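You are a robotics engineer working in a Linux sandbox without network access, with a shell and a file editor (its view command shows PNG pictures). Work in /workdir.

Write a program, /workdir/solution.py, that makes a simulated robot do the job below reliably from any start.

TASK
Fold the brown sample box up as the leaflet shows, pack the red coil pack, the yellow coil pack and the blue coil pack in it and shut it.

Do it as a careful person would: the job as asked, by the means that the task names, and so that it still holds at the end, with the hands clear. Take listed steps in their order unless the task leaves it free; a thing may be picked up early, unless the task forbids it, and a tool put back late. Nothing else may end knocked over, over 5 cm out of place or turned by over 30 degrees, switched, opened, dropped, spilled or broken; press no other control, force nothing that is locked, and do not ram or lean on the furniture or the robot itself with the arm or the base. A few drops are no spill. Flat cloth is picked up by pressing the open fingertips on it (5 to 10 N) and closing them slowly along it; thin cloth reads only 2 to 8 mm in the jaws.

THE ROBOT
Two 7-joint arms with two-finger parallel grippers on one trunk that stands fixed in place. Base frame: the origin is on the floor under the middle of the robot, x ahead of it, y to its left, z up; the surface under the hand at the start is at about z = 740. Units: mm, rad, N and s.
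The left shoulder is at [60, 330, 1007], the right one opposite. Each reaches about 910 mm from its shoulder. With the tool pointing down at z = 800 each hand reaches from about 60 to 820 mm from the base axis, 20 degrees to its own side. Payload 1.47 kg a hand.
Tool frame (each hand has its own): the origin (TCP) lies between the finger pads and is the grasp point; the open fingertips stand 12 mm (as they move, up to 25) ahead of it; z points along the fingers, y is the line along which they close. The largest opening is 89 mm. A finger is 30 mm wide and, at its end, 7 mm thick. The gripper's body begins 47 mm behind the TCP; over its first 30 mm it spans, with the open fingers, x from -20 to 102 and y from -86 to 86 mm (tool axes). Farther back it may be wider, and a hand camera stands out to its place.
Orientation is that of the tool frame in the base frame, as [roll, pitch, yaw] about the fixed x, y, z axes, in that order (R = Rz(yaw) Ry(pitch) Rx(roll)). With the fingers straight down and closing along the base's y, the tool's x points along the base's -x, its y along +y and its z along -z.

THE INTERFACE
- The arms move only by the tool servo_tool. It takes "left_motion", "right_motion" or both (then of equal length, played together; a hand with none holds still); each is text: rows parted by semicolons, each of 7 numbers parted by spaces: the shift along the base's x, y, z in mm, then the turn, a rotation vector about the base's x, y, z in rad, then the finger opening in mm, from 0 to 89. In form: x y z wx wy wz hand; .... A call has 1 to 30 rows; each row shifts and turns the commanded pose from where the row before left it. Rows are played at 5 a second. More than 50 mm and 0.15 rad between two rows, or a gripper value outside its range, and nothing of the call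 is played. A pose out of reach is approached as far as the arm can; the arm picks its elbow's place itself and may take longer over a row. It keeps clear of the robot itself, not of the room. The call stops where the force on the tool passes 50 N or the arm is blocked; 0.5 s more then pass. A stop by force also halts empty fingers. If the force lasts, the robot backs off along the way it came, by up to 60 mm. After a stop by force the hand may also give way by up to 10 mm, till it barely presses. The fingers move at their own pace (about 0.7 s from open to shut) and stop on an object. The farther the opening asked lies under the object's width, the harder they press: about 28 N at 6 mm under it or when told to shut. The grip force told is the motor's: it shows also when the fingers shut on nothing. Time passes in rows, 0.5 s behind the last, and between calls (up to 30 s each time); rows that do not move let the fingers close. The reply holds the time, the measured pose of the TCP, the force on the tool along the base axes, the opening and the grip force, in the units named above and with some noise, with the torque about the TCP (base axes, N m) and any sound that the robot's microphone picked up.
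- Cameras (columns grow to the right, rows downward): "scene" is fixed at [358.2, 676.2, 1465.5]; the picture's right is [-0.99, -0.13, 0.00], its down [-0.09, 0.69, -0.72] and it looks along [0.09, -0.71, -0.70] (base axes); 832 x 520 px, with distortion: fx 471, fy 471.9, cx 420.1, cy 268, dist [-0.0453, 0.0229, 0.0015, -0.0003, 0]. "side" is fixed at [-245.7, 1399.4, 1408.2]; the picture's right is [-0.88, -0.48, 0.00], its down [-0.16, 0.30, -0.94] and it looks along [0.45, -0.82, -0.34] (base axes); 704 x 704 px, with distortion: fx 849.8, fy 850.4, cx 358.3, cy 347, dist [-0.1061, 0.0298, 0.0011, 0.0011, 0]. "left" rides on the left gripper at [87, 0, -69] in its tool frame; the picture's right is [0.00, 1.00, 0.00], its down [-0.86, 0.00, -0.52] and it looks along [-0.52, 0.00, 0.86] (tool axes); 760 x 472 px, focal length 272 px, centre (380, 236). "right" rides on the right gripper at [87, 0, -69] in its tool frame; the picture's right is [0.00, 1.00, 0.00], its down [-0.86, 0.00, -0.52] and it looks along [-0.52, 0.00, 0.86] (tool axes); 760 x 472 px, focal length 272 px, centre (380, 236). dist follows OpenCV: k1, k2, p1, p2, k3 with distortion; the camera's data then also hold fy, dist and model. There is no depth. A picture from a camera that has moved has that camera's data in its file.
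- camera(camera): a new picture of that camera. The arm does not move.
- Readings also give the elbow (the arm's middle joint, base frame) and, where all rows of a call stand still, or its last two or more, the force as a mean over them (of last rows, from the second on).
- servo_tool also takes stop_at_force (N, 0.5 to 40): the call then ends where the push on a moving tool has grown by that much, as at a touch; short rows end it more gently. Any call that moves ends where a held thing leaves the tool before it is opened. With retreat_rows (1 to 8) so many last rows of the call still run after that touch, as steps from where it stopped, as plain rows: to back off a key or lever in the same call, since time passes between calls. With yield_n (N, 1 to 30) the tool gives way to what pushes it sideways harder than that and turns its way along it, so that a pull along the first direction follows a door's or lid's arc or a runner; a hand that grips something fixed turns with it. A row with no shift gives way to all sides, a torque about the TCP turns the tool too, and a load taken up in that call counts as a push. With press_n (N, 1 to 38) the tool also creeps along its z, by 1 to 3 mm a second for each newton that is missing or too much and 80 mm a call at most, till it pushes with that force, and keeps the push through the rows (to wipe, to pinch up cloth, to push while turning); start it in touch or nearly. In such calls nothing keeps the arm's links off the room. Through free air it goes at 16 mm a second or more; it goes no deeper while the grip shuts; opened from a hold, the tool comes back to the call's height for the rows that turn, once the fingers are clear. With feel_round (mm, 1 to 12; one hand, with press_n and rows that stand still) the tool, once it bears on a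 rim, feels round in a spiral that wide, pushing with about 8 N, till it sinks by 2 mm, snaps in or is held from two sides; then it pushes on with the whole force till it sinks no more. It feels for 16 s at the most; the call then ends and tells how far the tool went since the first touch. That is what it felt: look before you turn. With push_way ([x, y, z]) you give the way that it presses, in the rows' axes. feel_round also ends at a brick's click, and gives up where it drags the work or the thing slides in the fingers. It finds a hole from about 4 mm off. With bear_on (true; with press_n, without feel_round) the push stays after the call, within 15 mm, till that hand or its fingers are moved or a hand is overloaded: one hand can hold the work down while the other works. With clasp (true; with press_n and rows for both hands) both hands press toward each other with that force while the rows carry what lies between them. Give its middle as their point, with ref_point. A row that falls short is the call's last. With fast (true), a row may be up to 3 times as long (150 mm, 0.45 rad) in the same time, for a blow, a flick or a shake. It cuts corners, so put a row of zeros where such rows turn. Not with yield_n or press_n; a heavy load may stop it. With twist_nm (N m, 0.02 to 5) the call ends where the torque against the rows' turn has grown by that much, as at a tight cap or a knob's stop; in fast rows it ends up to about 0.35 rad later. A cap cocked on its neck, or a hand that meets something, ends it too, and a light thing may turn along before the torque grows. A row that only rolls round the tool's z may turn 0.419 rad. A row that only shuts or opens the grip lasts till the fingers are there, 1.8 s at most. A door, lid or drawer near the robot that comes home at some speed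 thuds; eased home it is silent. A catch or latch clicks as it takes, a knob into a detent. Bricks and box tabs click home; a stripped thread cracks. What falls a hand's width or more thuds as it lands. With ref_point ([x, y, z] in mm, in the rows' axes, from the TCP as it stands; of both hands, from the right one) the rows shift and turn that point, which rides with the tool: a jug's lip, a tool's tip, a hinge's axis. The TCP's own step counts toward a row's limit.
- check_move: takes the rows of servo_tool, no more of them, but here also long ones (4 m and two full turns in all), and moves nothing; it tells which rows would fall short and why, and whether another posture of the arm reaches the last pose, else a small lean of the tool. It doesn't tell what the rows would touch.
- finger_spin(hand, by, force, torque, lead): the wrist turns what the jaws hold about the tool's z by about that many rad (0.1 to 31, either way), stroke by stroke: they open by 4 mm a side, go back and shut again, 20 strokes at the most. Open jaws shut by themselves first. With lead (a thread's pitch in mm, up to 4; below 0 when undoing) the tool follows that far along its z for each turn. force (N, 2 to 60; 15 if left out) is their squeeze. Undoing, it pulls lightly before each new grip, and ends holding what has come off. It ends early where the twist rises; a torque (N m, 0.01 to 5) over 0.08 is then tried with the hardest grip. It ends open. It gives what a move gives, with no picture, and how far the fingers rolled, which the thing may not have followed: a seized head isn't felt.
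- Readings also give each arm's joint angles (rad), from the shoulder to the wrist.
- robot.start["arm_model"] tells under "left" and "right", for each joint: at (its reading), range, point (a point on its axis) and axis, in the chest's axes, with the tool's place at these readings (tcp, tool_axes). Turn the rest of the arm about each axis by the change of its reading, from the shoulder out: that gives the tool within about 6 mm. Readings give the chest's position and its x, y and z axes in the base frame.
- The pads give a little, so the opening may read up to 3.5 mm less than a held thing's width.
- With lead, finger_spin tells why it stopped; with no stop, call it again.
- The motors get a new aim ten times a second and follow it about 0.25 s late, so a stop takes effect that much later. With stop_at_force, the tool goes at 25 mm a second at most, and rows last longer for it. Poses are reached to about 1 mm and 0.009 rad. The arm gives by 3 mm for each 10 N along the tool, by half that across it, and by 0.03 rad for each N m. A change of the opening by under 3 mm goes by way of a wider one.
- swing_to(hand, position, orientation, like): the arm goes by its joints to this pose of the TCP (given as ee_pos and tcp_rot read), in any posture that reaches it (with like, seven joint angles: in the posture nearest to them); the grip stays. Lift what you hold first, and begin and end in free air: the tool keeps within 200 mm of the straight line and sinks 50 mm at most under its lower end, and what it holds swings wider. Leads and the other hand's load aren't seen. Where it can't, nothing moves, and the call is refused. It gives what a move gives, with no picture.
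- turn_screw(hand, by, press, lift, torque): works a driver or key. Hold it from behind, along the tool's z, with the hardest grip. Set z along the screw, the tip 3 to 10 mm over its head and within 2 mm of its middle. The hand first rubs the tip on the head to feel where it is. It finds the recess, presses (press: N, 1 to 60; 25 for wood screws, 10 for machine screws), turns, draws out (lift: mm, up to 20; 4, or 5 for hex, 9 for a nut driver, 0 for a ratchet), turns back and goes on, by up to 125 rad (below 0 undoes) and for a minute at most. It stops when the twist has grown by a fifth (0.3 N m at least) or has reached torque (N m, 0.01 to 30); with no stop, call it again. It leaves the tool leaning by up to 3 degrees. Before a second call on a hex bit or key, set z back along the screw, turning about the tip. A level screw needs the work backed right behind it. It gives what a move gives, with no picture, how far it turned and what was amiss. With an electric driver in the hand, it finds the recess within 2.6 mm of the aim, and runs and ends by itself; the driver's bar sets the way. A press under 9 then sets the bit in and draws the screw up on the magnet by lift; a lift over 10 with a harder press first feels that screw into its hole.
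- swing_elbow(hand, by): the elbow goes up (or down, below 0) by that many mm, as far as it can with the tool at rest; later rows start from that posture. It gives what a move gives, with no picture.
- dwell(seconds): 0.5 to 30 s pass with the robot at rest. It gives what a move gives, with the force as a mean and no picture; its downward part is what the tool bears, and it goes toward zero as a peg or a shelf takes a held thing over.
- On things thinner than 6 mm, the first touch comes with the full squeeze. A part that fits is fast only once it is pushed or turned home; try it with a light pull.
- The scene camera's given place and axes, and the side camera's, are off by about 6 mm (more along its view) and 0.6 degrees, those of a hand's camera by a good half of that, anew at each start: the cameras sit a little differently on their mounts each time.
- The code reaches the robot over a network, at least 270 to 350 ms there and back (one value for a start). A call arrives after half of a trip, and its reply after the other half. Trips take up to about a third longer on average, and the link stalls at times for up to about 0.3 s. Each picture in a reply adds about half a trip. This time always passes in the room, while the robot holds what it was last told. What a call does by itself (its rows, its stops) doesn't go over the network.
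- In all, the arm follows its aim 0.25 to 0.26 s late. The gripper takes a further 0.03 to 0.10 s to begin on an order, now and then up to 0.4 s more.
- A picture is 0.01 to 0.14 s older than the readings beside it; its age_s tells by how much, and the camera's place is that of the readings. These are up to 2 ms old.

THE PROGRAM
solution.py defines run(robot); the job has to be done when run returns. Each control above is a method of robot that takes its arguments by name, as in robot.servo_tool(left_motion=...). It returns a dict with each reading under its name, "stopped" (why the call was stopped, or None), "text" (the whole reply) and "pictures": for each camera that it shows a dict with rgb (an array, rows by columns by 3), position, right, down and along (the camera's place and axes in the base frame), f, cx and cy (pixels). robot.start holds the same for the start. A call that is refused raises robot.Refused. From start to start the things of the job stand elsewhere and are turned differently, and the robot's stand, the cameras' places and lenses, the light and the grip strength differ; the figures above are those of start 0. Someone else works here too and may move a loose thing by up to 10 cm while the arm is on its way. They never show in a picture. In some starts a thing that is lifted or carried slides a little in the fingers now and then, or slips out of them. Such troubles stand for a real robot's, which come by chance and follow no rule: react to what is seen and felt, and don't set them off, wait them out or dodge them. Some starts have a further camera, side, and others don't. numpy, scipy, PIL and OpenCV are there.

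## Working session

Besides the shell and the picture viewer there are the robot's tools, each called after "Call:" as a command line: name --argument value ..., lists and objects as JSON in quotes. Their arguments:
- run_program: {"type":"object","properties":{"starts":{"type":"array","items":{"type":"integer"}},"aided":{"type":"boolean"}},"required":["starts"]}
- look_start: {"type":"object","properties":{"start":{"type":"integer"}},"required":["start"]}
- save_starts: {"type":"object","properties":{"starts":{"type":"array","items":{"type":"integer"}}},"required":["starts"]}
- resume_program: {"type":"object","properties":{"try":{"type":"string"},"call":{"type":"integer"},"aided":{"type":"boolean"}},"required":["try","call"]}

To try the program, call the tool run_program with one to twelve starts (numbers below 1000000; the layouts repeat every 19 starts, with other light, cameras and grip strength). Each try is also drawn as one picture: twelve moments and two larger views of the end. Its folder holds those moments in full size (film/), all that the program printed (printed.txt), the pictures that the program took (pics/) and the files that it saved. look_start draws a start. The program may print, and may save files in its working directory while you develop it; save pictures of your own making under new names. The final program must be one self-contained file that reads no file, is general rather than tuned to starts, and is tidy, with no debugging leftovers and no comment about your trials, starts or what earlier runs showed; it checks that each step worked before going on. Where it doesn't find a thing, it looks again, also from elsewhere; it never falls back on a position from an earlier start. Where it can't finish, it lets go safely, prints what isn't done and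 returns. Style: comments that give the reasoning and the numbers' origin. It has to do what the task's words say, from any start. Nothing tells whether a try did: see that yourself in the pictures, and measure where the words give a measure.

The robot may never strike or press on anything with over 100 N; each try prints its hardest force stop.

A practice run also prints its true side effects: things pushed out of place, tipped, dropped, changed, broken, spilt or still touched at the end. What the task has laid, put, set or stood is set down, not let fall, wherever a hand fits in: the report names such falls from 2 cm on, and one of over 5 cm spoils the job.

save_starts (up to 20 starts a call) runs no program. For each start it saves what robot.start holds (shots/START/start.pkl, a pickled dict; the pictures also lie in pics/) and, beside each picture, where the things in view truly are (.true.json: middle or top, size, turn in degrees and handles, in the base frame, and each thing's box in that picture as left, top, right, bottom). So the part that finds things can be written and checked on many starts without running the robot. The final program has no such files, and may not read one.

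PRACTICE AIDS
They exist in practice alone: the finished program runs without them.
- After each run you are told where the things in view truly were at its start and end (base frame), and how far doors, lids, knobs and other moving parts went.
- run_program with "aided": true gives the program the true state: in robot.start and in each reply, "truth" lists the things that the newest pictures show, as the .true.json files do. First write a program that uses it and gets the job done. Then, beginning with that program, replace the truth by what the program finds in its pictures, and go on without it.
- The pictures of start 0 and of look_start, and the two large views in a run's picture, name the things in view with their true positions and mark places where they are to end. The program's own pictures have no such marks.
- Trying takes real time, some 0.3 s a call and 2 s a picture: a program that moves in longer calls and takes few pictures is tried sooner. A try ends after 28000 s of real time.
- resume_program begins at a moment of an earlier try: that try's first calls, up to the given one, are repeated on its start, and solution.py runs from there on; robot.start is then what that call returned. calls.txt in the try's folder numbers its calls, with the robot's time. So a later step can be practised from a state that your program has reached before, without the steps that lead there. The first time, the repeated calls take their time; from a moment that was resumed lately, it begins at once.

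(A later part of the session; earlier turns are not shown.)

```bash
cd /workdir; wc -l src/*; cat src/50_job.py
```

```text
  120 src/10_box.py
  343 src/20_vision.py
  141 src/30_arms.py
   82 src/40_plan.py
  911 src/50_job.py
 1597 total
# ---------------------------------------------------------------------------------------------
# The job. Points and attitudes are in the box's frame, and points are those of the fingertips.

BACK_CREASE = np.array([0, BACK_V, CARD / 2])
WALL_V = -88.0                                # middle of the rolled front wall, which is 10 thick
WALL_TOP = 51.0
STOPS = {'front wall': 90, 'back wall': 90, 'lid': 92}     # where these meet the tray
DOWN = (0, 0, 0)
# Friction under 32 N stands most of the 15 N with which the other hand pushes at an edge.
HOLD = dict(press_n=32, push_way=[0, 0, -1], bear_on=True)
PARK = {'left': (0, 400, 280), 'right': (0, -360, 280)}
# Where a hand's camera sees the part that it works on against the table: tips and attitude.
SEE_SIDES = (0, -90, 115), (-90, 0, 0)
SEE_FRONT = (0, -130, 150), DOWN
SEE_BACK = (0, 110, 150), (90, 0, 0)
SEE_WINGS = (0, 300, 130), (90, 0, 0)
SEE_FLAT_FLAP = (40, 380, 150), DOWN
SEE_FLAP = (40, 300, 150), DOWN
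SEE_LID = {'left': (0, 290, 200), 'right': (0, -150, 170)}
# For the first look round: yaw, height, and how far along y from the blank each hand is.
SURVEY_STATIONS = [(-90, 260, 230, -130), (-90, 110, 200, -100), (0, 110, 300, 0),
                   (0, 160, 230, -130), (90, 110, 330, 30), (90, 220, 230, -130)]
# The packs lie across the tray, at these v. A finger is 12 mm thick where it goes between two of
# them and 16 mm at the front wall's top; behind the last one it passes between the back ears.
PACK_PLACES = {'red': -45.0, 'yellow': 7.0, 'blue': 59.0}
GRIP_DEPTH = 17.0                             # most of a pack's height, for a firm hold


def finger_toward(yaw, out):
    """Which finger, +1 or -1 along the tool's y, is on this side of the hand."""
    return 1 if tool_axes((yaw, 0, 0))[:, 1] @ out > 0 else -1


def on_panel(crease, out, radius, angle):
    """A point on the outer face of a panel that stands at this angle."""
    return (crease + out * (radius * cos(angle) + CARD / 2 * sin(angle))
            + Z * (radius * sin(angle) + CARD / 2 * (1 - cos(angle))))


def on_inner_wall(angle, radius):
    """A point on the outer face of the inner wall, rolled by this angle from upright over the
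    standing front wall. The crease on the front wall gives first, the other one after it."""
    def way(a):
        return np.array([0, sin(a), cos(a)])

    top = min(max(angle - 13, 0.6 * angle), 88)
    return (0, -90.4, 49.7) + 7 * way(top) + radius * way(angle) + CARD / 2 * way(angle - 90)


def on_lid(back_wall, lid, radius, off):
    """A point `off` outside the lid's middle plane, at these angles of the two creases."""
    def way(a):
        return np.array([0, cos(a), sin(a)])

    return (BACK_CREASE + (LID_V - BACK_V) * way(back_wall) + radius * way(back_wall + lid)
            + off * way(back_wall + lid - 90))


class Job:
    def __init__(self, robot):
        self.robot, self.arms, self.box = robot, Arms(robot), first_guess()
        self.holding = None                   # the hand that presses the box down, and where
        self.carrying = None                  # the pose where the pack in the hand was taken
        self.room = self.room_for_card = None

    # ----- the box's frame

    @property
    def place(self):
        return np.array([self.box[key] for key in PLACE])

    def way(self, direction):
        return turn(Z, self.box['yaw']) @ np.asarray(direction, float)

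    def local(self, point):
        return turn(Z, -self.box['yaw']) @ (point - placed((0, 0, 0), self.place))

    def pose(self, tip, attitude, opening, finger=0, place=None):
        """The pose that puts the tips' middle, or the pad's end of one finger, on this point."""
        place = self.place if place is None else place
        attitude = np.r_[attitude[0] + place[2], turn(Z, place[2])[:2, :2] @ attitude[1:]]
        ahead = tool_axes(attitude) @ (0, finger * opening / 2, tips_ahead(opening))
        return np.r_[placed(tip, place) - ahead, attitude, opening]

    def tip(self, hand, finger=0):
        opening = np.clip(self.arms.opening(hand), 0, OPEN)
        ahead = self.arms.axes(hand) @ (0, finger * opening / 2, tips_ahead(opening))
        return self.local(self.arms.tcp(hand) + ahead)

    def risen(self, hand, height):
        """The hand's pose with the tips at this height at least."""
        return self.arms.shifted(hand, Z * max(0, height - self.tip(hand)[2]))

    # ----- looking

    def view(self, camera):
        return View(camera, self.robot.camera(camera=camera)['pictures'][camera])

    def look(self, cameras, creases=()):
        """Measure where the box is and these creases' angles; more cameras help if need be."""
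        views = []
        for batch in (cameras, [camera for camera in CAMERA_SPREAD if camera not in cameras]):
            # The camera of a hand that holds the card down is too low to see an outline.
            views += [self.view(camera) for camera in batch if camera not in (self.holding or ())]
            guesses = [self.box]
            if not self.holding or batch is not cameras:
                guesses.append(search(self.box, views, self.box['yaw'] + np.arange(-48, 49, 4), 150))
            fits = [box for guess in guesses for box in self.readings(guess, views, creases)]
            counts = [agreement(box, views) for box in fits]
            best = int(np.argmax([confirmed - contradicted for confirmed, contradicted in counts]))
            if counts[best][0] > max(50, 2 * counts[best][1]):
                self.box = fits[best]
                if self.holding:
                    hand, v = self.holding
                    if np.linalg.norm(self.tip(hand)[:2] - (0, v)) > 25:
                        raise Failed('the box has moved from under the holding hand')
                return views
        raise Failed('the box is not to be seen in the shape that it should have')

    @staticmethod
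    def readings(box, views, creases):
        """Fits from the expected angles and from the best of all: a panel's edge can hide the
        same strip of table at two angles, and only the rest of its outline tells which is true."""
        spreads = {'x': 10, 'y': 10, 'yaw': 3}
        expected = box = fit(box, views, spreads, (12, 6))
        if 'lid' in creases:
            box = scan(box, views, [{'back wall': a, 'lid': b}
                                    for a in range(40, 91, 10) for b in range(0, 91, 10)])
        for name in creases:
            angles = np.arange(-60 if 'ear' in name else 0, STOPS.get(name, 120) + 1, 5.0)
            box = scan(box, views, [{name: a} for a in angles])
        for guess in (expected, box) if creases else (box,):
            box = fit(guess, views, {**spreads, **dict.fromkeys(creases, 8)})
            yield {**box, **{name: min(box[name], stop) for name, stop in STOPS.items()}}

    def inspect(self, hand, viewpoint, *creases):
        pose = self.pose(*viewpoint, self.arms.aim[hand][6])
        self.arms.move(settle=2, **{hand: [self.risen(hand, viewpoint[0][2] - 25), pose]})
        self.arms.sync(hand)
        self.look([hand], creases)

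    def approach(self, ways, cameras, creases=()):
        """Go to poses near the box and look from there; go anew if it has been moved meanwhile."""
        for _ in range(4):
            before = placed(WORK_AREA, self.place)
            self.arms.move(settle=2, **ways())
            self.look(cameras, creases)
            if np.abs(placed(WORK_AREA, self.place) - before).max() < 12:
                return
        raise Failed('the box does not stay in its place')

    def survey(self):
        """Find the blank, the cameras' errors and the free part of the table.

        Turning a hand turns its camera's error with it, while the blank stays; so pictures
        at three yaws and several heights tell the two apart."""
        all_yaws = np.arange(-180, 180, 4.0)
        views = [View(camera, picture) for camera, picture in self.robot.start['pictures'].items()
                 if camera in CAMERA_SPREAD]
        self.box = search(first_guess(), views, all_yaws, 400)
        middle = (400, np.clip(self.box['y'], 0, 250), 0)     # x = 400 is short of the leaflet
        views = []
        for hand in HANDS:
            self.unwind(hand)
        for yaw, height, *spots in SURVEY_STATIONS:
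            self.arms.move(settle=3, **{hand: self.pose((0, v, height), (yaw, 0, 0), OPEN, place=middle)
                                        for hand, v in zip(HANDS, spots)})
            views += [self.view(hand) for hand in HANDS]
        views.append(self.view('scene'))
        box = search(first_guess(), views[6:8] + views[-1:], all_yaws, 400)
        box = fit(box, views, {'x': 20, 'y': 20, 'yaw': 5, **CAMERA_SPREAD}, (16, 8, 4, 2.5, 2.5))
        green = np.any([is_table(view.table_map(box)) for view in views], 0).astype(np.uint8)
        solid_green = cv2.morphologyEx(green, cv2.MORPH_OPEN, np.ones((7, 7), np.uint8))
        box['table'] = table = painted([MAP_POINTS[solid_green > 0]])
        counts = np.array([agreement(box, [view]) for view in views])
        if counts[:, 0].sum() < 600 or (counts[:, 1] > 0.5 * counts[:, 0] + 20).any():
            raise Failed('the pictures do not agree on where the blank lies')
        self.box = box
        for hand in HANDS:
            self.arms.offset[hand] = np.r_[box[hand][7:], 0]
            self.arms.sync(hand)
            self.arms.straighten(hand)
        blank = cv2.dilate(painted(box_corners(box)), np.ones((5, 5), np.uint8))
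        free = cv2.morphologyEx(green | blank, cv2.MORPH_CLOSE, np.ones((3, 3), np.uint8))
        self.room = room_map(free & table)
        # The card may hang over the table's edge, where a finger would find no ground.
        self.room_for_card = room_map(free | cv2.dilate(1 - table, np.ones((7, 7), np.uint8)))

    # ----- holding

    def hold(self, hand, v, attitude, cameras, creases=(), lead_in=()):
        """Press the flat card down with shut fingers, leaning away from the other hand."""
        if self.holding == (hand, v):
            return
        self.unhold()
        for point in lead_in:
            self.arms.move(**{hand: self.pose(point, attitude, 0)})
        self.approach(lambda: {hand: self.pose((0, v, 80), attitude, 0)}, cameras, creases)
        self.arms.move(settle=1, **{hand: self.pose((0, v, 45), attitude, 0)})
        touched = self.arms.move(step=4, stop_at_force=4, **{hand: self.pose((0, v, -3), attitude, 0)})
        if not touched or self.tip(hand)[2] > 16:
            raise Failed('the holding hand does not find the flat card')
        self.arms.move(settle=4, **{hand: self.arms.shifted(hand)}, **HOLD)
        # The leaning hand pushes sideways too; giving way by its own compliance takes that out.
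        relief = 0.3 * self.arms.force(hand) * (1, 1, 0)
        self.arms.move(step=2, settle=2, **{hand: self.arms.shifted(hand, relief)}, **HOLD)
        self.holding = hand, v

    def brace(self, way):
        """Pull the held card this way with 4 N, against a push that is to come. That takes up the
        play in the arm's joints, through which the card would slide and end with a jerk."""
        hand = self.holding[0]
        for _ in range(6):
            lack = 4 + self.arms.force(hand) @ way
            if lack < 1:
                return
            pulled = self.arms.shifted(hand, way * min(1.5, 0.25 * lack))
            self.arms.move(step=1, settle=1, **{hand: pulled}, **HOLD)

    def unhold(self):
        if self.holding:
            hand, self.holding = self.holding[0], None
            self.arms.move(step=12, settle=1, **{hand: self.arms.shifted(hand, 30 * Z)})
            self.arms.sync(hand)
            self.arms.move(**{hand: self.risen(hand, 80)})

    def hold_floor(self, v, creases=()):
        if self.holding != ('left', v):
            self.arms.move(right=[self.risen('right', 110), self.pose(*SEE_SIDES, OPEN)])
            self.hold('left', v, (90, 0, 28), ['right', 'left'], creases)

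    def on_wall(self, tilt, opening, height=20):
        """Astride the front wall, with the tray tipped about the back crease."""
        tip = BACK_CREASE + turn(X, -tilt) @ ((0, WALL_V, height) - BACK_CREASE)
        return self.pose(tip, (0, 0, tilt), opening)

    def pinch_wall(self, hand, creases=(), height=20):
        self.approach(lambda: {hand: self.on_wall(self.box['floor'], 40, 130)}, HANDS, creases)
        tilt = self.box['floor']
        self.arms.place(**{hand: self.on_wall(tilt, 40, WALL_TOP + 10)})
        if self.arms.move(step=5, stop_at_force=6, **{hand: self.on_wall(tilt, 40, height)}):
            raise Failed('the fingers come down on the front wall')
        self.arms.grip(hand, 0)
        if not 6 < self.arms.opening(hand) < 15:
            raise Failed('the front wall is not between the fingers')

    def release_wall(self, hand, tilt=0):
        self.arms.move(settle=3, **{hand: self.on_wall(tilt, 40)})
        self.arms.move(step=25, **{hand: self.on_wall(tilt, 40, 110)})

    def unwind(self, hand):
        """Rise above the box, as far as a wound-up arm still can, and straighten the arm there."""
        try:
            self.arms.move(**{hand: self.risen(hand, 200)})
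        except Failed:
            if self.tip(hand)[2] < 100:
                raise
        self.arms.straighten(hand)

    def travel(self, hand, pose):
        self.unwind(hand)
        self.arms.move(settle=2, **{hand: pose})
        self.arms.straighten(hand)

    def park(self, hand):
        self.travel(hand, self.pose(PARK[hand], DOWN, 40))

    def let_go(self):
        """Put back what is carried, let go of the box and take both hands away from it."""
        if self.carrying is not None:
            source, self.carrying = np.r_[self.carrying[:6], 0], None
            self.travel('right', source + np.r_[70 * Z, 0, 0, 0, 0])
            self.arms.move(step=5, stop_at_force=5, right=source)
        for hand in HANDS:
            opening = self.arms.opening(hand)
            if opening > self.arms.aim[hand][6] + 3:
                self.arms.grip(hand, min(opening + 12, OPEN))
            if not self.holding or self.holding[0] != hand:
                back = self.arms.shifted(hand, -60 * self.arms.axes(hand)[:, 2])
                with suppress(Failed):        # at the end of its reach, as far as it can
                    self.arms.move(step=15, settle=2, **{hand: back})
                self.arms.sync(hand)
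        self.unhold()
        for hand in HANDS:
            self.park(hand)

    # ----- bringing the blank to where both hands reach all of it

    def drag_blank(self):
        """Clasp the blank's two ends between the shut fingers of both hands and slide it."""
        for _ in range(3):
            goal = drag_goal(self.place, self.room)
            if goal is None:
                return
            self.unhold()

            def beside(hand, gap, height, place=None):
< truncated lines 304-632 >
... name)
                if self.box[name] > 60:
                    upto = min(175, upto + (88 - self.box[name]) / 0.63)
            if self.box[name] < 83:
                raise Failed('the %s does not stay up' % name)
        crease, length = FLAP_V * Y, FLAP_END - FLAP_V
        self.inspect('left', SEE_FLAT_FLAP if self.box['flap'] < 30 else SEE_FLAP, 'flap')
        # The flap is left leaning outward: its spring against the front wall keeps the lid shut.
        upto = 120
        for _ in range(3):
            if self.box['flap'] >= 62:
                break
            self.raise_edge('left', ['flap'], crease, Y, length, 0, SEE_FLAT_FLAP)
            self.overbend('left', crease, Y, length, 0, upto, 6, opening=40)
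            self.box['flap'] = 70.0
            self.inspect('left', SEE_FLAP, 'flap')
            if self.box['flap'] > 50:
                upto += (70 - self.box['flap']) / 0.63
        if self.box['flap'] < 60:
            raise Failed('the flap does not stay up')
        self.arms.move(left=self.pose((0, 400, 240), DOWN, 40))
        self.arms.straighten('left')
        self.unhold()
        self.arms.move(right=[self.pose(p, (0, 0, -23), 0) for p in ((0, 120, 125), (0, 0, 195))])
        self.park('right')

    def lay_tray_down(self):
        if self.box['floor'] > 5:
            self.arms.move(left=self.pose((0, 150, 280), (0, 0, 30), 40))
            self.pinch_wall('left', ['floor'])
            tilt = self.box['floor']
            self.arms.move(step=20, settle=2, left=[self.on_wall(a, 0) for a in np.linspace(tilt, 0, 12)])
            self.release_wall('left')
            self.box.update({'floor': 0.0, 'back wall': tilt - 2})
        self.arms.move(settle=2, left=[self.risen('left', 240), self.pose((0, 100, 300), DOWN, 40)])
        self.look(HANDS, ['floor', 'back wall'])
        if self.box['floor'] > 5:
            raise Failed('the tray does not lie flat')
        self.box['floor'] = 0.0
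        self.park('left')

    # ----- packing

    def seek_pack(self, colour, *likely):
        """Look for a pack from one place over the table after another, the likely ones first.
        The hand is turned so that its picture's long side spans the table's whole depth."""
        for spot in (*likely, (510, -330), (470, -130), (510, -500), (430, 70)):
            self.travel('right', self.pose((0, 0, 280), (-90, 0, 0), OPEN, place=(*spot, 0)))
            packs = [find_pack(self.box, self.view(camera), colour)
                     for camera in ('right', 'scene')]
            # From afar the thin coloured rim is partly lost, so the fit is a rough one.
            packs = [pack for pack in packs if pack and pack.misfit < 22]
            if packs:
                return min(packs, key=lambda pack: pack.misfit)
        raise Failed('the %s pack is not to be seen' % colour)

    @staticmethod
    def over_pack(pack, height, opening, turned=0):
        """Square to a pack, with the tips this high above its top once they are shut on it."""
        top, yaw, lean = pack.pose[:3], pack.pose[3], pack.pose[4:]
        least = bearing('right', top) - 165
        # The wrist, which reaches 700 mm, moves by up to 6.3 mm for each degree of lean.
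        while np.hypot(*lean) > 1 and np.linalg.norm(top[:2] + 6.3 * lean - SHOULDER['right']) > 700:
            lean = 0.9 * lean
        attitude = (least + (yaw - least) % 180 + turned, *lean)
        back = height + tips_ahead(pack.width)
        return np.r_[top - back * tool_axes(attitude)[:, 2], attitude, opening]

    def is_packed(self, pack, v):
        middle, yaw = self.local(pack.pose[:3]), (pack.pose[3] - self.box['yaw'] + 90) % 180 - 90
        return abs(middle[0]) < 16 and abs(middle[1] - v) < 8 and abs(yaw) < 8 and pack.misfit < 4

    def measure_pack(self, colour, pack):
        """Look at a pack from close by until it stays where it was last seen."""
        for _ in range(5):
            self.arms.move(settle=2, right=[self.risen('right', 100), self.over_pack(pack, 92, 70)])
            views = [self.view('right')]
            old, pack = pack, find_pack(self.box, views[0], colour)
            if pack is None:
                pack = self.seek_pack(colour)
            elif np.linalg.norm((pack.pose - old.pose)[:2]) < 12:
                break
        else:
            raise Failed('the %s pack does not lie still' % colour)
        if pack.misfit > 3.5:
            # A pack that has slipped from the fingers may lean on a wall or on another pack.
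            for turned in (90, 180):
                self.arms.move(settle=3, right=self.over_pack(pack, 110, 70, turned))
                views.append(self.view('right'))
            pack = find_leaning_pack(self.box, views, colour, pack.pose)
            if pack is None or pack.misfit > 4:
                raise Failed('the %s pack is not to be seen whole' % colour)
            self.arms.move(settle=2, right=self.over_pack(pack, 92, 70))
        return pack

    def has_moved(self, colour, pack):
        """Just above a pack the fingers hide its middle, but the end near the camera shows."""
        view = self.view('right')
        points = pack_shadow(self.box, view, colour)
        if points is None:
            return True
        miss = block_misses(self.box, view, (points @ WAYS).max(0), pack.pose, pack.width)
        return np.abs(miss[self.arms.axes('right')[:, 0] @ WAYS > 0.5]).max() > 10

    def pick(self, colour, pack):
        """Take a pack by its long sides, and give it as it was last seen. The fingers open less
        on later tries, in case that a neighbour is close."""
        for spare in (12, 12, 6, 3):
            pack = self.measure_pack(colour, pack)
            self.arms.place(right=self.over_pack(pack, 13, pack.width + spare))
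            if spare == 12 and self.has_moved(colour, pack):
                continue
            low = self.over_pack(pack, -GRIP_DEPTH, pack.width + spare)
            if not self.arms.move(step=4, stop_at_force=5, right=low):
                self.arms.grip('right', 0)
                if abs(self.arms.opening('right') - pack.width) < 5:
                    self.carrying = low
                    break
                self.arms.grip('right', max(pack.width, self.arms.opening('right')) + 7)
        return pack

    def put_in(self, v, width):
        """Carry the held pack to its place and set it down. Tells whether it stayed in the hand."""
        high = PACK_WIDTH + PACK_HEIGHT - width - GRIP_DEPTH      # of the tips above its underside

        def over(height):
            return np.r_[self.pose((0, v, height + high), DOWN, width)[:6], 0]

        def carry(*poses, **options):
            for pose in poses:
                for _ in range(3):
                    self.arms.move(carry=True, settle=1, right=pose, **options)
                    slipped = 'held thing left' in self.arms.reading['text']
                    if slipped:
                        self.arms.wait(1)
                    if self.arms.opening('right') < 5:
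                        self.carrying = None
                        return False
                    if abs(self.arms.opening('right') - width) > 6:
                        raise Failed('the pack has turned in the fingers')
                    if not slipped:
                        break
            return True

        clear = WALL_TOP + 15
        lifted = self.risen('right', clear + high)
        if not carry(lifted, np.r_[lifted[:4], 0, 0, 0], over(clear), step=25):
            return False
        self.look(HANDS)
        if not (carry(over(clear), over(WALL_TOP + 5), step=20)
                and carry(over(CARD), step=4, stop_at_force=5)):
            return False
        if self.tip('right')[2] > CARD + high + 15:
            carry(over(clear), step=20)
            raise Failed('the pack does not go down into the box')
        self.carrying = None
        self.arms.grip('right', width + 6)
        self.arms.move(step=20, right=self.risen('right', 70))
        return True

    def pack(self, colour):
        for again in range(5):
            # One that has slipped or sits askew lies near where the hand has stopped.
            likely = [self.arms.tcp('right')[:2] - (0, 60)] if again else []
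            pack = self.pick(colour, self.seek_pack(colour, *likely))
            if self.carrying is None:
                if self.is_packed(pack, PACK_PLACES[colour]):
                    return
                raise Failed('the fingers do not get hold of the %s pack' % colour)
            if self.put_in(PACK_PLACES[colour], pack.width):
                self.arms.move(settle=2, right=self.pose((0, PACK_PLACES[colour], 150), DOWN, OPEN))
                pack = find_pack(self.box, self.look(['right'])[0], colour)
                if pack and self.is_packed(pack, PACK_PLACES[colour]):
                    return
        raise Failed('the %s pack does not get to its place' % colour)

    # ----- shutting

    def is_shut(self):
        self.approach(lambda: {hand: [self.risen(hand, 150), self.pose(SEE_LID[hand], DOWN, OPEN)]
                               for hand in HANDS}, list(CAMERA_SPREAD), ['back wall', 'lid'])
        return self.box['back wall'] > 84 and self.box['lid'] > 85

    def crease_lid(self):
        """The right hand holds the tray while the left one's shut fingers swing the lid up from
        behind, and leaves before the lid comes down on it. The lid springs back to upright."""
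        def behind(back_wall, lid, radius=None, lean=45):
            # The two shut fingers are 12 mm thick, and their corner touches first.
            off = CARD / 2 + 6 * max(0, cos(back_wall + lid - 90 - lean))
            return self.pose(on_lid(back_wall, lid, radius or 158 - lid / 5, off), (0, 0, lean), 0)

        self.is_shut()
        if self.box['lid'] > 25:
            return
        self.pinch_wall('right', ['back wall'], CARD + PACK_HEIGHT + 5)
        start = self.box['back wall']
        self.arms.move(left=[self.pose((0, 380, 260), (0, 0, 30), 0),
                             behind(start - 20, 0, 185), behind(start - 10, 0)])
        self.arms.move(step=20, left=[behind(a, 5) for a in np.linspace(start - 5, 88, 8)])
        self.arms.move(step=15, settle=1, left=[behind(91, a) for a in (5, 15, 25, 30)])
        self.arms.grip('right', 40)
        self.arms.move(step=15, right=[self.on_wall(0, 40, 62), self.pose((0, -250, 120), DOWN, 40)])
        # At 68 degrees the wings are in, and the flap is still 30 mm above the front wall.
        caught = self.arms.move(step=5, stop_at_force=6, left=[
            behind(91, a, lean=min(45, 0.9 * (90 - a))) for a in (40, 50, 60, 68)])
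        self.arms.move(step=20, left=[behind(a, b) for a, b in ((91, 45), (75, 40), (60, 35), (45, 20))])
        self.box.update({'back wall': 53.0, 'lid': 37.0})
        if caught:
            raise Failed('a wing catches on the tray')

    def shut_lid(self):
        """The open left hand sits astride the lid's crease: one finger lowers the lid and the other
        keeps the back wall up. The right hand stops the tray from sliding, then tucks the flap in."""
        def astride(rise, back=0, up=0):
            # The lid rises toward its end by `rise` degrees; the hand leans a little more than
            # that, which takes the back finger below the crease.
            more, gap = np.interp(rise, (20, 45), (6, 12)), CARD / 2 + 0.8
            z = (CARD / 2 - 85 * sin(more) - gap * sin(rise)) / cos(rise)
            return self.pose(on_lid(90, 0, 0, 0) + (0, gap + back, z + up), (0, 0, rise + more), 85,
                             finger_toward(0, Y))

        def ahead(v, z):
            # Leaning by 55 degrees, the shut fingers touch with the upper corner of their ends.
            return self.pose((0, v - 6 * cos(55), z - 6 * sin(55)), (0, 0, -55), 0)

        def on_flap(rise):
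            # Bent to 103 degrees, the flap's edge passes 5 mm inside the front wall.
            _, v, z = on_lid(90, 90 - rise, FLAP_V - LID_V, 0)
            below = min(20, z - WALL_TOP - 12)
            return ahead(v - below * cos(103 - rise) / sin(103 - rise) - CARD / 2, z - below)

        if self.is_shut():
            return
        self.arms.move(left=astride(45, 120, 60), right=ahead(-130, 80))
        self.arms.place(left=astride(45, 100), right=ahead(-106, 38))
        self.arms.move(step=5, settle=1, right=ahead(FRONT_V - CARD / 2 - 0.8, 38))
        self.arms.move(step=10, settle=1, left=astride(45))
        if self.arms.move(step=5, stop_at_force=10, left=[astride(a) for a in (38, 32, 26, 20)]):
            raise Failed('the lid catches on the tray')
        self.arms.move(step=15, right=[ahead(-115, 42), ahead(-115, 88)])
        self.arms.move(step=5, settle=2, right=on_flap(20))
        rises = (17, 14, 12, 10)
        caught = self.arms.move(step=3, stop_at_force=8, left=[astride(a) for a in rises],
                                right=[on_flap(a) for a in rises])
        self.arms.move(step=15, right=ahead(-140, 80))
        if not caught:
            self.arms.move(step=2, stop_at_force=15, left=[astride(5), astride(0), astride(0, up=-10)])
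            self.arms.wait(10)
            self.box.update({'back wall': 90.0, 'lid': 90.0})
        self.arms.move(step=10, left=[self.arms.shifted('left', self.way((0, 4, 10))),
                                      astride(25, 30, 30), astride(45, 120, 60)])
        self.arms.wait(10)
        if not self.is_shut():
            raise Failed('the lid does not stay shut')


def run(robot):
    job = Job(robot)
    steps = [('find the blank', job.survey),
             ('slide the blank to where there is room', job.drag_blank),
             ('fold the sides up', job.fold_sides),
             ('fold the front ears in', job.fold_front_ears),
             ('fold the front wall up and roll it over', job.fold_front_wall),
             ('fold the back ears in', job.fold_back_ears),
             ('fold the back wall up', job.fold_back_wall),
             ('fold the wings and the flap', job.fold_wings_and_flap),
             ('lay the tray down', job.lay_tray_down),
             *[('pack the %s coil pack' % colour, lambda colour=colour: job.pack(colour))
               for colour in PACK_PLACES],
             ('swing the lid over', job.crease_lid),
             ('shut the box', job.shut_lid)]
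    for done, (name, step) in enumerate(steps):
        for _ in range(4):
            try:
                step()
                break
            except (Failed, robot.Refused) as trouble:
                print('Could not %s: %s.' % (name, trouble))
                try:
                    job.let_go()
                except (Failed, robot.Refused) as trouble:
                    print('Could not take the hands away: %s.' % trouble)
        else:
            print('Not done:', '; '.join(name for name, _ in steps[done:]) + '.')
            return
    print('The box is folded, packed and shut.')
```

```bash
cd /workdir; sed -n 292,470p src/50_job.py
```

```text
            goal = drag_goal(self.place, self.room)
            if goal is None:
                return
            self.unhold()

            def beside(hand, gap, height, place=None):
                u, v = spots[hand]
                # A finger is 31 mm wide, and bears on the edge with its narrow side.
                return self.pose((u, v + np.sign(v) * (15.5 + gap), height),
                                 (90 * np.sign(v), 0, 0), 0, place=place)

            def hover():
                spots.update({hand: clasp_spot(hand, self.place, self.room) for hand in HANDS})
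                return {hand: beside(hand, 6, 70) for hand in HANDS}

            spots = {}
            self.approach(hover, HANDS)
            self.arms.place(**{hand: beside(hand, 6, 35) for hand in HANDS})
            if self.arms.move(step=5, stop_at_force=6, **{h: beside(h, 6, 0.5) for h in HANDS}):
                if self.tip(max(HANDS, key=lambda h: self.arms.force(h)[2]))[2] > 2:
                    raise Failed('a finger comes down on something beside the blank')
            gap = 0.0
            for _ in range(10):
                for hand in HANDS:
                    if self.tip(hand)[2] > 1.2:       # play in the joints; the edge is only 3 high
                        self.arms.aim[hand][2] = self.arms.tcp(hand)[2]
                self.arms.move(step=3, settle=3, **{h: beside(h, gap, 0.2) for h in HANDS})
                squeeze = (self.arms.force('left') - self.arms.force('right')) @ self.way(Y) / 2
                if squeeze > 4.5:
                    break
                gap -= 0.7
            else:
                raise Failed('the blank is not between the fingers')
            path = drag_path(self.place, goal, spots.values(), self.room, self.room_for_card)
            # A little off the table, because a fingertip that grazes it stubs on it.
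            self.arms.move(step=5, settle=2, **{
                hand: [beside(hand, gap, 1.4, place) for place in (self.place, *path)]
                for hand in HANDS})
            self.box.update(zip(PLACE, goal))
            self.arms.move(step=5, **{hand: beside(hand, 6, 2) for hand in HANDS})
            self.arms.move(settle=2, **{hand: beside(hand, 6, 150) for hand in HANDS})
            self.look(HANDS)
            for hand in HANDS:
                self.unwind(hand)

    # ----- folding

    def pluck(self, hand, name, crease, out, length, yaw):
        """Lift a panel's edge by friction: the pad stands on the table, presses on the edge
        toward the crease and rises. From 45 degrees the panel springs back to about 18."""
        finger, attitude = finger_toward(yaw, out), (yaw, *(3 * out[:2]))
        inward = [float(c) for c in self.way(-out)]
        R, t = panel_frames(self.box)[name]
        edge = self.local(R @ (crease + out * length) + t) - crease
        reach = edge @ out
        if edge[2] < 4:
            # Only the pad's very end meets this edge, and needs a hard press not to slip. Under
            # that a row of panels curls at its outer creases, 49 mm from the edge.
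            press, radius, first, last = 15, min(length, 49), 0, 45
        else:
            press, radius, first, last = 8, np.hypot(reach, edge[2]), np.degrees(edge[2] / length), 50

        def beside(gap, height):
            return self.pose(crease + out * (reach + gap) + Z * height, attitude, OPEN, finger)

        def rise(angles):
            arc = [self.way(radius * (out * cos(a) + Z * sin(a))) for a in angles]
            self.arms.move(press_n=press, push_way=inward,
                           **{hand: [self.arms.shifted(hand, point - arc[0]) for point in arc[1:]]})
            return first + np.degrees(self.tip(hand, finger)[2] / radius)

        self.brace(self.way(out))
        self.arms.move(**{hand: beside(5, 90)})
        self.arms.place(**{hand: beside(5, 12)})
        self.arms.move(step=3, settle=2, **{hand: beside(5, -0.6)})
        gap = self.tip(hand, finger)[2] - 0.3
        if gap < 2:
            # The finger is to slide on the table with 2.5 N; the arm gives 0.3 mm a newton.
            height = -0.6 - max(gap, 0) + 0.3 * (self.arms.force(hand)[2] - 2.5)
            self.arms.move(settle=3, press_n=5, push_way=inward, **{hand: beside(1, height)})
            tip = self.tip(hand, finger)
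            if tip[2] < 1.8 and abs((tip - crease) @ out - reach) < 4:
                angle = rise(first + np.degrees(np.linspace(0, 10, 7) / radius))
                if -self.arms.force(hand) @ inward > press / 2:
                    rise(np.linspace(angle, last, 12 if radius < 60 else 20))
        self.arms.move(step=15, settle=2, **{hand: beside(14, max(12, self.tip(hand, finger)[2]))})
        self.arms.sync(hand)

    def raise_edge(self, hand, names, crease, out, length, yaw, viewpoint):
        """Pluck at a row of panels until the first stays up far enough for a pad to get behind."""
        for _ in range(6):
            if self.box[names[0]] >= 11:
                return
            self.pluck(hand, names[-1], crease, out, length, yaw)
            self.inspect(hand, viewpoint, *names)
        if self.box[names[0]] < 11:
            raise Failed('the %s does not come up from the table' % names[0])

    def overbend(self, hand, crease, out, length, yaw, upto, seconds, opening=OPEN):
        """Push a raised panel over to `upto` and keep it there. A crease then springs back to
        about 0.63 of what it was bent beyond 11 degrees. Ends with the pad outside the panel."""
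        finger, radius = finger_toward(yaw, out), length - 10.5

        def pad(point, lean, opening):
            return self.pose(point, (yaw, *(lean * out[:2])), opening, finger)

        self.arms.move(**{hand: pad(crease + out * (length + 10) + Z * 90, 3, OPEN)})
        self.arms.place(**{hand: pad(crease + out * (length + 10) + Z * 3, 3, OPEN)})
        # The panel's edge rides on the pad, 10 mm above its end, until the panel is upright.
        up = [pad(crease + out * (length * cos(a) + CARD / 2) + Z * max(3, length * sin(a) - 10.5),
                  3 * (a < 35), np.interp(a, (30, 90), (OPEN, opening)))
              for a in (16, 30, 42, 55, 70, 90)]
        over = [pad(on_panel(crease, out, radius, a), 0, opening) for a in np.linspace(90, upto, 9)[1:]]
        self.arms.move(step=8, settle=1, **{hand: up + over})
        self.arms.wait(seconds)
        self.arms.move(step=20, **{hand: over[-2::-2] + [pad(crease + out * 20 + Z * radius, 0, opening)]})

    def fold_sides(self):
        self.hold_floor(25)
        if self.box['right side'] == 0:
            self.drag_blank()                 # in case that it was moved as the hand came
            self.hold_floor(25)
        length = SIDE_END - SIDE_U
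        for side in ('right', 'left'):
            name, out = side + ' side', SIGN[side] * X
            ears = side + ' front ear', side + ' back ear'
            self.inspect('right', SEE_SIDES, name)
            for _ in range(3):
                if 76 <= self.box[name] <= 91:
                    break
                self.raise_edge('right', [name], SIDE_U * out - 35 * Y, out, length, -90, SEE_SIDES)
                # The ears stop the side at 150 degrees, where they meet the flat walls.
                crease = SIDE_U * out - 68 * Y
                self.overbend('right', crease, out, length, -90, 165, 7)
                # A side that leans inward jams its ear; the other finger stands it up again.
                self.arms.move(step=20, right=[
                    self.pose(crease + out * u + Z * z, (-90, 0, 0), 50, -finger_toward(-90, out))
                    for u, z in ((-25, 25), (-25, 25), (-6, 25), (1.5, 25), (1.5, 25), (-15, 25))])
                self.box.update({name: 82.0, **dict.fromkeys(ears, -20.0)})
                self.inspect('right', SEE_SIDES, name, ears[0])
                self.box[ears[1]] = self.box[ears[0]]         # both were pushed back alike
            if not 76 <= self.box[name] <= 91:
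                raise Failed('the %s does not stay up' % name)

    def fold_ears(self, hand, end, viewpoint):
        """Sweep each ear in with one finger and pinch it flat on its side, which the other finger
        backs. From there it springs back to a right angle."""
        along, yaw = (-1, -90) if end == 'front' else (1, 90)
        # Places of the sweeping pad, as (u, v, opening), round the crease at (86.5, 88).
        sweep = [(125, 130, 0), (95, 132, 25), (70, 126, 50), (52, 112, 65), (46, 95, 65),
                 (48, 80, 60), (52, 66, 50)]
        pinch = [(52, 64, 37), (63, 62, 26), *[(74, 62, 14.5)] * 4, (63, 62, 26), (52, 66, 37),
                 (48, 85, 41), (48, 112, 41)]
        for side in ('right', 'left'):
            name, s = '%s %s ear' % (side, end), SIGN[side]

            def pad(u, v, opening, z=14):
                # The elbow folds no further with the wrist 260 mm from the shoulder; nearer than
                # that the hand leans, which moves the wrist by 4.7 mm a degree.
                tip = s * u, along * v, z
                near = 260 - np.linalg.norm(placed(tip, self.place)[:2] - SHOULDER[hand])
                return self.pose(tip, (yaw, np.clip(near / 4.7, 0, 18), 0), opening,
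                                 finger_toward(yaw, -s * X))

            for _ in range(3):
                if self.box[name] > 65:
                    break
                self.arms.move(**{hand: pad(150, 126, 0, 90)})
                self.arms.place(**{hand: pad(150, 126, 0)})
                for places in (sweep, pinch):
                    self.arms.move(step=8, **{hand: [pad(*place) for place in places]})
                self.box.update({name: 86.0, side + ' side': 88.0})
                self.inspect(hand, viewpoint, side + ' side', name)
            if self.box[name] <= 65:
                raise Failed('the %s does not stay in' % name)

    def fold_front_ears(self):
        self.hold_floor(25)
        self.fold_ears('right', 'front', SEE_SIDES)
```

```bash
cd /workdir; sed -n 470,640p src/50_job.py
```

```text
        self.fold_ears('right', 'front', SEE_SIDES)

    def fold_front_wall(self):
        """Stand the front wall up against the ears and roll the inner wall over them."""
        creases = 'front wall', 'wall top', 'inner wall'
        begun = creases if self.box['front wall'] > 30 else ()
        self.hold_floor(60, begun)
        self.inspect('right', SEE_FRONT, *(begun or creases[::2]))
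        if self.box['front wall'] < 30:
            crease, length = FRONT_V * Y, FRONT_V - INNER_END
            self.raise_edge('right', creases[::2], crease, -Y, length, 0, SEE_FRONT)

            def pad(v, z):
                return self.pose((0, FRONT_V - v, z), (0, 0, -3), OPEN, finger_toward(0, -Y))

            self.arms.move(right=pad(length + 10, 90))
            self.arms.place(right=pad(length + 10, 8))
            self.arms.move(step=10, settle=2, right=[pad(length * cos(a) + CARD / 2, length * sin(a) - 16)
                                                     for a in (18, 30, 42, 55, 70, 80, 90)])
            self.arms.wait(5)
            self.arms.move(step=20, right=[pad(45, 84), pad(110, 110)])
            self.box['front wall'] = 47.0
            self.inspect('right', SEE_FRONT, 'front wall')
            if self.box['front wall'] < 30:
                raise Failed('the front wall does not come up')
        if self.box['front wall'] < 80:
            self.crease_wall_top()
            self.turn_inner_wall_down()
        self.box.update(dict.fromkeys(creases, 90.0))
        for work in (self.pinch_inner_wall, self.press_wall_top) * 3:
            work()
            if work == self.press_wall_top and self.arms.clicks >= 2:
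                break
            self.inspect('right', SEE_FRONT, 'front wall')
            if self.box['front wall'] < 80:
                raise Failed('the rolled front wall springs open again')
        else:
            print('The front wall stands, but its tabs were not both heard to click home.')
        self.box.update({name: 90.0 for name in (*creases, 'left side', 'right side')})

    def crease_wall_top(self):
        """Push the inner wall over with the outer pad, so that it stays leaning over the tray."""
        def pad(point, opening=50):
            return self.pose(point, DOWN, opening, finger_toward(0, -Y))

        def at(angle):
            # Past the level, the finger's 5.5 mm thick end bears with its outer corner.
            return pad(on_inner_wall(angle, 34) + Z * 5.5 * np.tan(np.radians(max(0, angle - 90))))

        self.arms.move(right=pad((0, -190, 120)))
        self.arms.place(right=pad((0, -190, 55)))
        self.arms.move(step=10, settle=1, right=[pad((0, -160, 60)), pad((0, -125, 80)), at(0)])
        for angles in ((15, 30, 45), (60, 75, 90), (100, 110), (120, 130)):
            self.arms.move(step=6, settle=1, right=[at(a) for a in angles])
            if self.arms.force('right')[2] > 18:
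                break
        self.arms.wait(5)
        self.arms.move(step=15, settle=1, right=[at(a) for a in (105, 80, 50, 20, -10)]
                       + [pad((0, -140, 90)), pad((0, -165, 90), OPEN)])

    def turn_inner_wall_down(self):
        """The outer pad keeps the front wall up while the inner one, as the hand straightens,
        turns the inner wall down into the tray."""
        outer = finger_toward(0, -Y)

        def behind(v, z, opening=OPEN):
            return self.pose((0, v, z), (0, 0, -45), opening, outer)

        self.arms.move(right=behind(-165, 70))
        self.arms.place(right=behind(-140, 26))
        self.arms.move(step=8, settle=1, right=[behind(-115, 34), behind(-92.1, 41)])
        self.arms.move(settle=2, right=[behind(-92.1, 41, opening) for opening in (80, 70, 60, 50)])
        # These openings span from the front wall to the point that is pushed. None changes by under
        # 3 mm, for then the fingers would open wide in between and slip past the wall's edge.
        for angle, lean, radius, opening in ((70, -33, 33, 46), (85, -24, 33, 46), (100, -16, 34.5, 46),
                                             (115, -10, 35, 42.8), (130, -5, 37.5, 39.5),
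                                             (142, -2, 40, 35.5), (152, 0, 41, 30)):
            self.arms.move(step=4, settle=1, right=self.pose(on_inner_wall(angle, radius), (0, 0, lean),
                                                             opening, -outer))
            if self.arms.opening('right') > opening + 6:
                raise Failed('the finger has slipped off the inner wall')

    def pinch_inner_wall(self):
        """Pinch the inner wall against the ears. The hand rises as it shuts, because the tabs
        jam on the floor if they are dragged down; each pinch gets them a little farther."""
        def astride(opening, z):
            return self.pose((0, FRONT_V - CARD / 2 + max(opening, 10.5) / 2, z), DOWN, opening)

        if self.tip('right')[2] > WALL_TOP:
            self.arms.place(right=astride(30, 70))
        for _ in range(6):
            self.arms.move(step=3, settle=1, right=astride(30, 10))
            if self.arms.opening('right') > 37:
                break                         # the wall is caught end on; a pinch would crush it
            for opening, z in ((23, 11), (16, 14), (10, 17), (0, 19)):
                self.arms.move(step=1.5, settle=1, right=astride(opening, z))
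            if self.arms.opening('right') < 14:
                self.arms.move(step=1, settle=1, right=astride(0, 15))
                self.release_wall('right')
                return
            self.arms.move(settle=2, right=astride(30, 19))
        raise Failed('the inner wall does not go down behind the ears')

    def press_wall_top(self):
        """Pushing on the wall's top sends both tabs right into their slots, each with a click."""
        self.arms.move(right=self.pose((0, -85, 90), DOWN, 0), settle=2)
        self.arms.place(right=self.pose((0, -85, 60), DOWN, 0))
        self.arms.move(step=1.5, stop_at_force=25, right=self.arms.shifted('right', -24 * Z))
        self.arms.move(settle=1, right=self.arms.shifted('right', 40 * Z))

    def fold_back_ears(self):
        self.pinch_wall('right')
        self.unhold()
        self.inspect('left', SEE_BACK, 'left back ear', 'right back ear')
        self.fold_ears('left', 'back', SEE_BACK)
        self.release_wall('right')
        self.park('right')
        self.unwind('left')

    def fold_back_wall(self):
        """Make the back crease by tipping the tray, so that the lid stays flat on the table for
        its wings and flap. The lid's weight then leaves the tray standing at about 37 degrees."""
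        self.pinch_wall('left', ['floor'])
        start = self.box['floor']
        if start < 5 and self.box['y'] > 160:
            # The right hand is to reach the lid; the rolled front wall has left 100 mm free.
            self.box['y'] = max(150, self.box['y'] - 75)
            self.arms.move(step=10, settle=1, left=self.on_wall(0, 0))
        self.arms.move(step=20, settle=1, left=[self.on_wall(a, 0) for a in np.linspace(start, 92, 20)])
        self.arms.wait(7)
        self.arms.move(settle=1, left=[self.on_wall(a, 0) for a in range(90, 44, -5)])
        self.release_wall('left', 45)
        self.box['floor'] = 37.0
        self.arms.move(settle=2, left=self.pose((0, 300, 240), DOWN, OPEN))
        self.arms.straighten('left')
        self.look(HANDS, ['floor'])
        if self.box['floor'] < 20:
            raise Failed('the back crease does not take')

    def fold_wings_and_flap(self):
        if not self.holding:
            self.arms.move(left=[self.risen('left', 220), self.pose((0, 370, 200), (90, 0, 0), OPEN)])
        self.hold('right', 179, (0, 0, -23), ['left'],
                  lead_in=[(0, -150, 220), (0, 0, 195), (0, 120, 125)])
        length = WING_END - WING_U
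        for side in ('right', 'left'):
            name, out = side + ' wing', SIGN[side] * X
            crease, upto = WING_U * out + 270 * Y, 155
            self.inspect('left', SEE_WINGS, name)
            # A wing that leans out by more than 7 degrees lands on the side instead of inside it.
            for _ in range(4):
                if self.box[name] >= 85:
                    break
                self.raise_edge('left', [name], crease, out, length, 90, SEE_WINGS)
                self.overbend('left', crease, out, length, 90, upto, 6, opening=40)
                self.box[name] = 86.0
                self.inspect('left', SEE_WINGS, name)
                if self.box[name] > 60:
                    upto = min(175, upto + (88 - self.box[name]) / 0.63)
            if self.box[name] < 83:
                raise Failed('the %s does not stay up' % name)
        crease, length = FLAP_V * Y, FLAP_END - FLAP_V
        self.inspect('left', SEE_FLAT_FLAP if self.box['flap'] < 30 else SEE_FLAP, 'flap')
        # The flap is left leaning outward: its spring against the front wall keeps the lid shut.
        upto = 120
        for _ in range(3):
            if self.box['flap'] >= 62:
                break
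            self.raise_edge('left', ['flap'], crease, Y, length, 0, SEE_FLAT_FLAP)
            self.overbend('left', crease, Y, length, 0, upto, 6, opening=40)
            self.box['flap'] = 70.0
```

```bash
cd /workdir; cat src/30_arms.py src/40_plan.py
```

```text
# ---------------------------------------------------------------------------------------------
# Moving. A pose is (x, y, z of the TCP, yaw, lean toward x, lean toward y, opening): the yaw is
# the side that the hand's camera is on, and the lean is the wrist's away from the vertical.

OPEN = 89.0
SHOULDER = {'left': np.array([60.0, 330.0]), 'right': np.array([60.0, -330.0])}


def tips_ahead(opening):
    """The fingers swing on 55 mm links: their tips are 12 mm ahead of the TCP open, 25 mm shut."""
    return np.sqrt(55.0 ** 2 - (opening / 2 - 9.0) ** 2) - 30.0


def bearing(hand, point):
    """The direction from a shoulder to a point; the wrist turns 178 degrees either way from it."""
    x, y = point[:2] - SHOULDER[hand]
    return np.degrees(np.arctan2(y, x))


class Arms:
    """Moves both hands through poses, and keeps their newest readings and the clicks heard."""

    def __init__(self, robot):
        self.robot, self.reading, self.clicks, self.aim = robot, robot.start, 0, {}
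        self.offset = dict.fromkeys(HANDS, np.zeros(3))     # of each arm's readings from the truth
        for hand in HANDS:
            wrist = -SIGN[hand] * np.degrees(self.reading[hand + '_joint angles'][6])
            yaw = bearing(hand, self.tcp(hand)) + wrist
            self.aim[hand] = np.array([0, 0, 0, yaw, 0, 0, OPEN])
            self.sync(hand)

    def tcp(self, hand):
        return self.reading[hand + '_ee_pos'] + self.offset[hand]

    def axes(self, hand):
        return Rotation.from_euler('xyz', self.reading[hand + '_tcp_rot']).as_matrix()

    def force(self, hand):
        return np.array(self.reading[hand + '_contact_force'], float)

    def opening(self, hand):
        return float(self.reading[hand + '_opening'])

    def sync(self, hand):
        """Take the measured pose as the one that the next rows start from."""
        axes, old = self.axes(hand), self.aim[hand]
        lean = -axes[:2, 2] * np.degrees(1 / np.sinc(np.arccos(np.clip(-axes[2, 2], -1, 1)) / np.pi))
        x = turn((lean[1], -lean[0], 0), 1) @ axes[:, 0]
        yaw = old[3] + (np.degrees(np.arctan2(x[1], x[0])) - old[3] + 180) % 360 - 180
        self.aim[hand] = np.r_[self.tcp(hand), yaw, lean, old[6]]

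    def note(self, reply):
        self.reading = reply
        heard = [line for line in reply['text'].splitlines() if line.startswith('heard')]
        self.clicks += ''.join(heard).count('click')

    def wait(self, seconds):
        self.note(self.robot.dwell(seconds=seconds))

    def move(self, step=40.0, settle=0, carry=False, **named):
        """Move through the poses given as left= and right=, by at most `step` mm a row, and then
        stand for `settle` rows. Other arguments go to servo_tool. Tells whether it was stopped."""
        ways = {hand: np.atleast_2d(named.pop(hand)) for hand in HANDS if hand in named}
        track = {hand: [self.aim[hand]] for hand in ways}
        for i in range(max(map(len, ways.values()))):
            goals = {hand: way[min(i, len(way) - 1)] for hand, way in ways.items()}
            changes = [goals[hand] - track[hand][-1] for hand in ways]
            count = int(max(max(np.linalg.norm(d[:3]) / step, (abs(d[3]) + np.hypot(*d[4:6])) / 7.5)
                            for d in changes) + 0.999) or 1
            for hand, change in zip(ways, changes):
                track[hand] += [goals[hand] - np.r_[change[:6], 0] * (1 - j / count)
                                for j in range(1, count + 1)]
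        track = {hand: poses + poses[-1:] * settle for hand, poses in track.items()}
        done, total = 0, len(next(iter(track.values()))) - 1
        while done < total:
            chunk = {hand: poses[done:done + 31] for hand, poses in track.items()}
            self.note(self.robot.servo_tool(
                **{hand + '_motion': self.rows(poses) for hand, poses in chunk.items()}, **named))
            text, stopped = self.reading['text'], self.reading['stopped']
            for hand in ways:
                self.aim[hand] = chunk[hand][-1]
                if stopped or 'press_n' in named or 'out of reach' in text:
                    self.sync(hand)
            if stopped and 'held thing left' in text and not carry and not named:
                # Card that springs away from between the fingers is no loss: go on.
                row = done + int(text.split('stopped in row ')[1].split()[0])
                return self.move(step=45, **{h: track[h][min(row, total):] for h in ways})
            if stopped and 'passed its limit' in text:
                raise Failed('the hand ran against something')
            if stopped:
                return True
            if 'out of reach' in text and self.off({h: chunk[h][-1] for h in ways}) > 12:
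                raise Failed('the hand cannot reach its place')
            done += 30
        return False

    @staticmethod
    def rows(poses):
        rows = []
        for a, b in zip(poses, poses[1:]):
            twist = Rotation.from_matrix(tool_axes(b[3:6]) @ tool_axes(a[3:6]).T).as_rotvec()
            rows.append(' '.join('%.5f' % value for value in np.r_[b[:3] - a[:3], twist, b[6]]))
        return ';'.join(rows)

    def place(self, step=40.0, **ways):
        """Move through free air, then take out what is left of the servo's error."""
        self.move(step=step, settle=2, **ways)
        goals = {hand: np.atleast_2d(way)[-1] for hand, way in ways.items()}
        for _ in range(2):
            for hand in goals:
                self.sync(hand)
            if self.off(goals) < 0.5:
                return
            self.move(step=10, settle=2, **goals)
        if self.off(goals) > 4:
            raise Failed('the hand cannot reach its place')

    def off(self, goals):
        return max(np.linalg.norm(self.tcp(hand) - goal[:3]) for hand, goal in goals.items())

    def straighten(self, hand):
        """In free air, bring the elbow back into the upright plane through shoulder and hand.
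        It drifts out of that plane, and then winds the first joint up as it passes the shoulder."""
        joints = np.degrees(self.reading[hand + '_joint angles'])
        if abs(joints[2]) > 20:
            toward, (elbow, wrist) = bearing(hand, self.tcp(hand)), joints[[3, 5]]
            like = (SIGN[hand] * toward, 180 - elbow - wrist, 0, elbow, 0, wrist,
                    SIGN[hand] * (toward - self.aim[hand][3]))
            self.note(self.robot.swing_to(hand=hand, position=list(self.reading[hand + '_ee_pos']),
                                          orientation=list(self.reading[hand + '_tcp_rot']),
                                          like=np.radians(like).tolist()))
            self.sync(hand)

    def shifted(self, hand, by=(0, 0, 0), opening=None):
        aim = self.aim[hand]
        return np.r_[aim[:3] + by, aim[3:6], aim[6] if opening is None else opening]

    def grip(self, hand, opening):
        self.move(settle=3, **{hand: self.shifted(hand, opening=opening)})


# ---------------------------------------------------------------------------------------------
# Planning where the blank is folded and how it gets there.

# What the blank and the fingers round its edges cover. The side toward the leaflet has room for
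# the knuckles too, which stand 60 mm farther out than a pad.
WORK_OUTLINE = [(-90, -222), (110, -222), (195, -150), (195, 150), (175, 310), (110, 378),
                (-90, 378), (-150, 310), (-150, -150)]
WORK_AREA = np.array([(u, v, 0) for u in range(-150, 196, 15) for v in range(-222, 379, 15)
                      if cv2.pointPolygonTest(np.int32(WORK_OUTLINE), (u, v), False) >= 0])
# Straight stretches of the blank's two ends, where a finger can bear on it: (u, v).
CLASP_SPOTS = {'left': [(0, FLAP_END), (-45, FLAP_END), (45, FLAP_END)],
               'right': [(u, INNER_END) for u in (0, -20, 20, -72, 72)]
                        + [(-105, FRONT_EAR_END), (105, FRONT_EAR_END)]}


def placed(points, place):
    """Points of the box's frame in the base frame, with the box at (x, y, yaw)."""
    return np.asarray(points, float) @ turn(Z, place[2]).T + (place[0], place[1], TABLE)


def patch(u, v, half_width, start, end):
    """A grid of points beyond the blank's end at (u, v)."""
    return [(u + a, v + np.sign(v) * b, 0) for a in np.linspace(-half_width, half_width, 5)
            for b in np.linspace(start, end, 6)]


def reach_to_spare(place):
    """The right hand's farthest job is the right side; pointing down it reaches 700 mm."""
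    return 695 - np.linalg.norm(placed((94, -35, 0), place)[:2] - SHOULDER['right'])


def is_workable(place, room):
    return (read_map(room, placed(WORK_AREA, place)).min() >= 0 and reach_to_spare(place) >= -5
            and 375 <= place[0] <= 490 and place[1] >= 0 and abs(place[2]) <= 9)


def work_place(room):
    """The place with room all round that is nearest to where both hands work at ease."""
    def cost(place):
        tight = max(0, 15 - read_map(room, placed(WORK_AREA, place)).min())
        return (20 * tight + 20 * max(0, -reach_to_spare(place)) + 5 * abs(place[2])
                + np.hypot(place[0] - 400, place[1] - 130))

    return np.array(min(((x, y, yaw) for x in range(330, 481, 6) for y in range(40, 281, 8)
                         for yaw in (0, -3, 3, -6, 6)), key=cost), float)


def drag_goal(place, room):
    """Where the blank is to go from here; None if it can stay."""
    if is_workable(place, room):
        return None
    goal = work_place(room)
    return goal if np.abs((goal - place) * (1, 1, 3)).max() > 12 else None


def clasp_spot(hand, place, room):
    """The spot with the most room for the finger, and then for the hand above it."""
    def merit(spot):
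        finger, hand_above = (read_map(room, placed(patch(*spot, *size), place)).min()
                              for size in ((8, 6, 38), (40, 6, 100)))
        return 10 * min(finger, 15) + np.clip(hand_above, -20, 20) - 0.05 * abs(spot[0])

    return max(CLASP_SPOTS[hand], key=merit)


def drag_path(start, goal, spots, room, room_for_card):
    """Places from start to goal, bowed out as far as it takes to keep off other things."""
    share = np.linspace(0, 1, 13)[1:, None]
    card = np.concatenate([np.linspace(c, np.roll(c, 1, 0), 4).reshape(-1, 3) for c in CORNERS])
    fingers = sum((patch(*spot, 8, 0, 32) for spot in spots), [])

    def path(bow):
        return start + share * (goal - start) + np.sin(np.pi * share) * (*bow, 0)

    def cost(bow):
        gaps = [read_map(space, placed(points, place)).min() for place in path(bow)
                for space, points in ((room_for_card, card), (room, fingers))]
        return (np.maximum(0, 20 - np.array(gaps)) ** 2).sum() + np.hypot(*bow)

    return path(min(((x, y) for x in range(-60, 61, 20) for y in range(-60, 61, 20)), key=cost))
```

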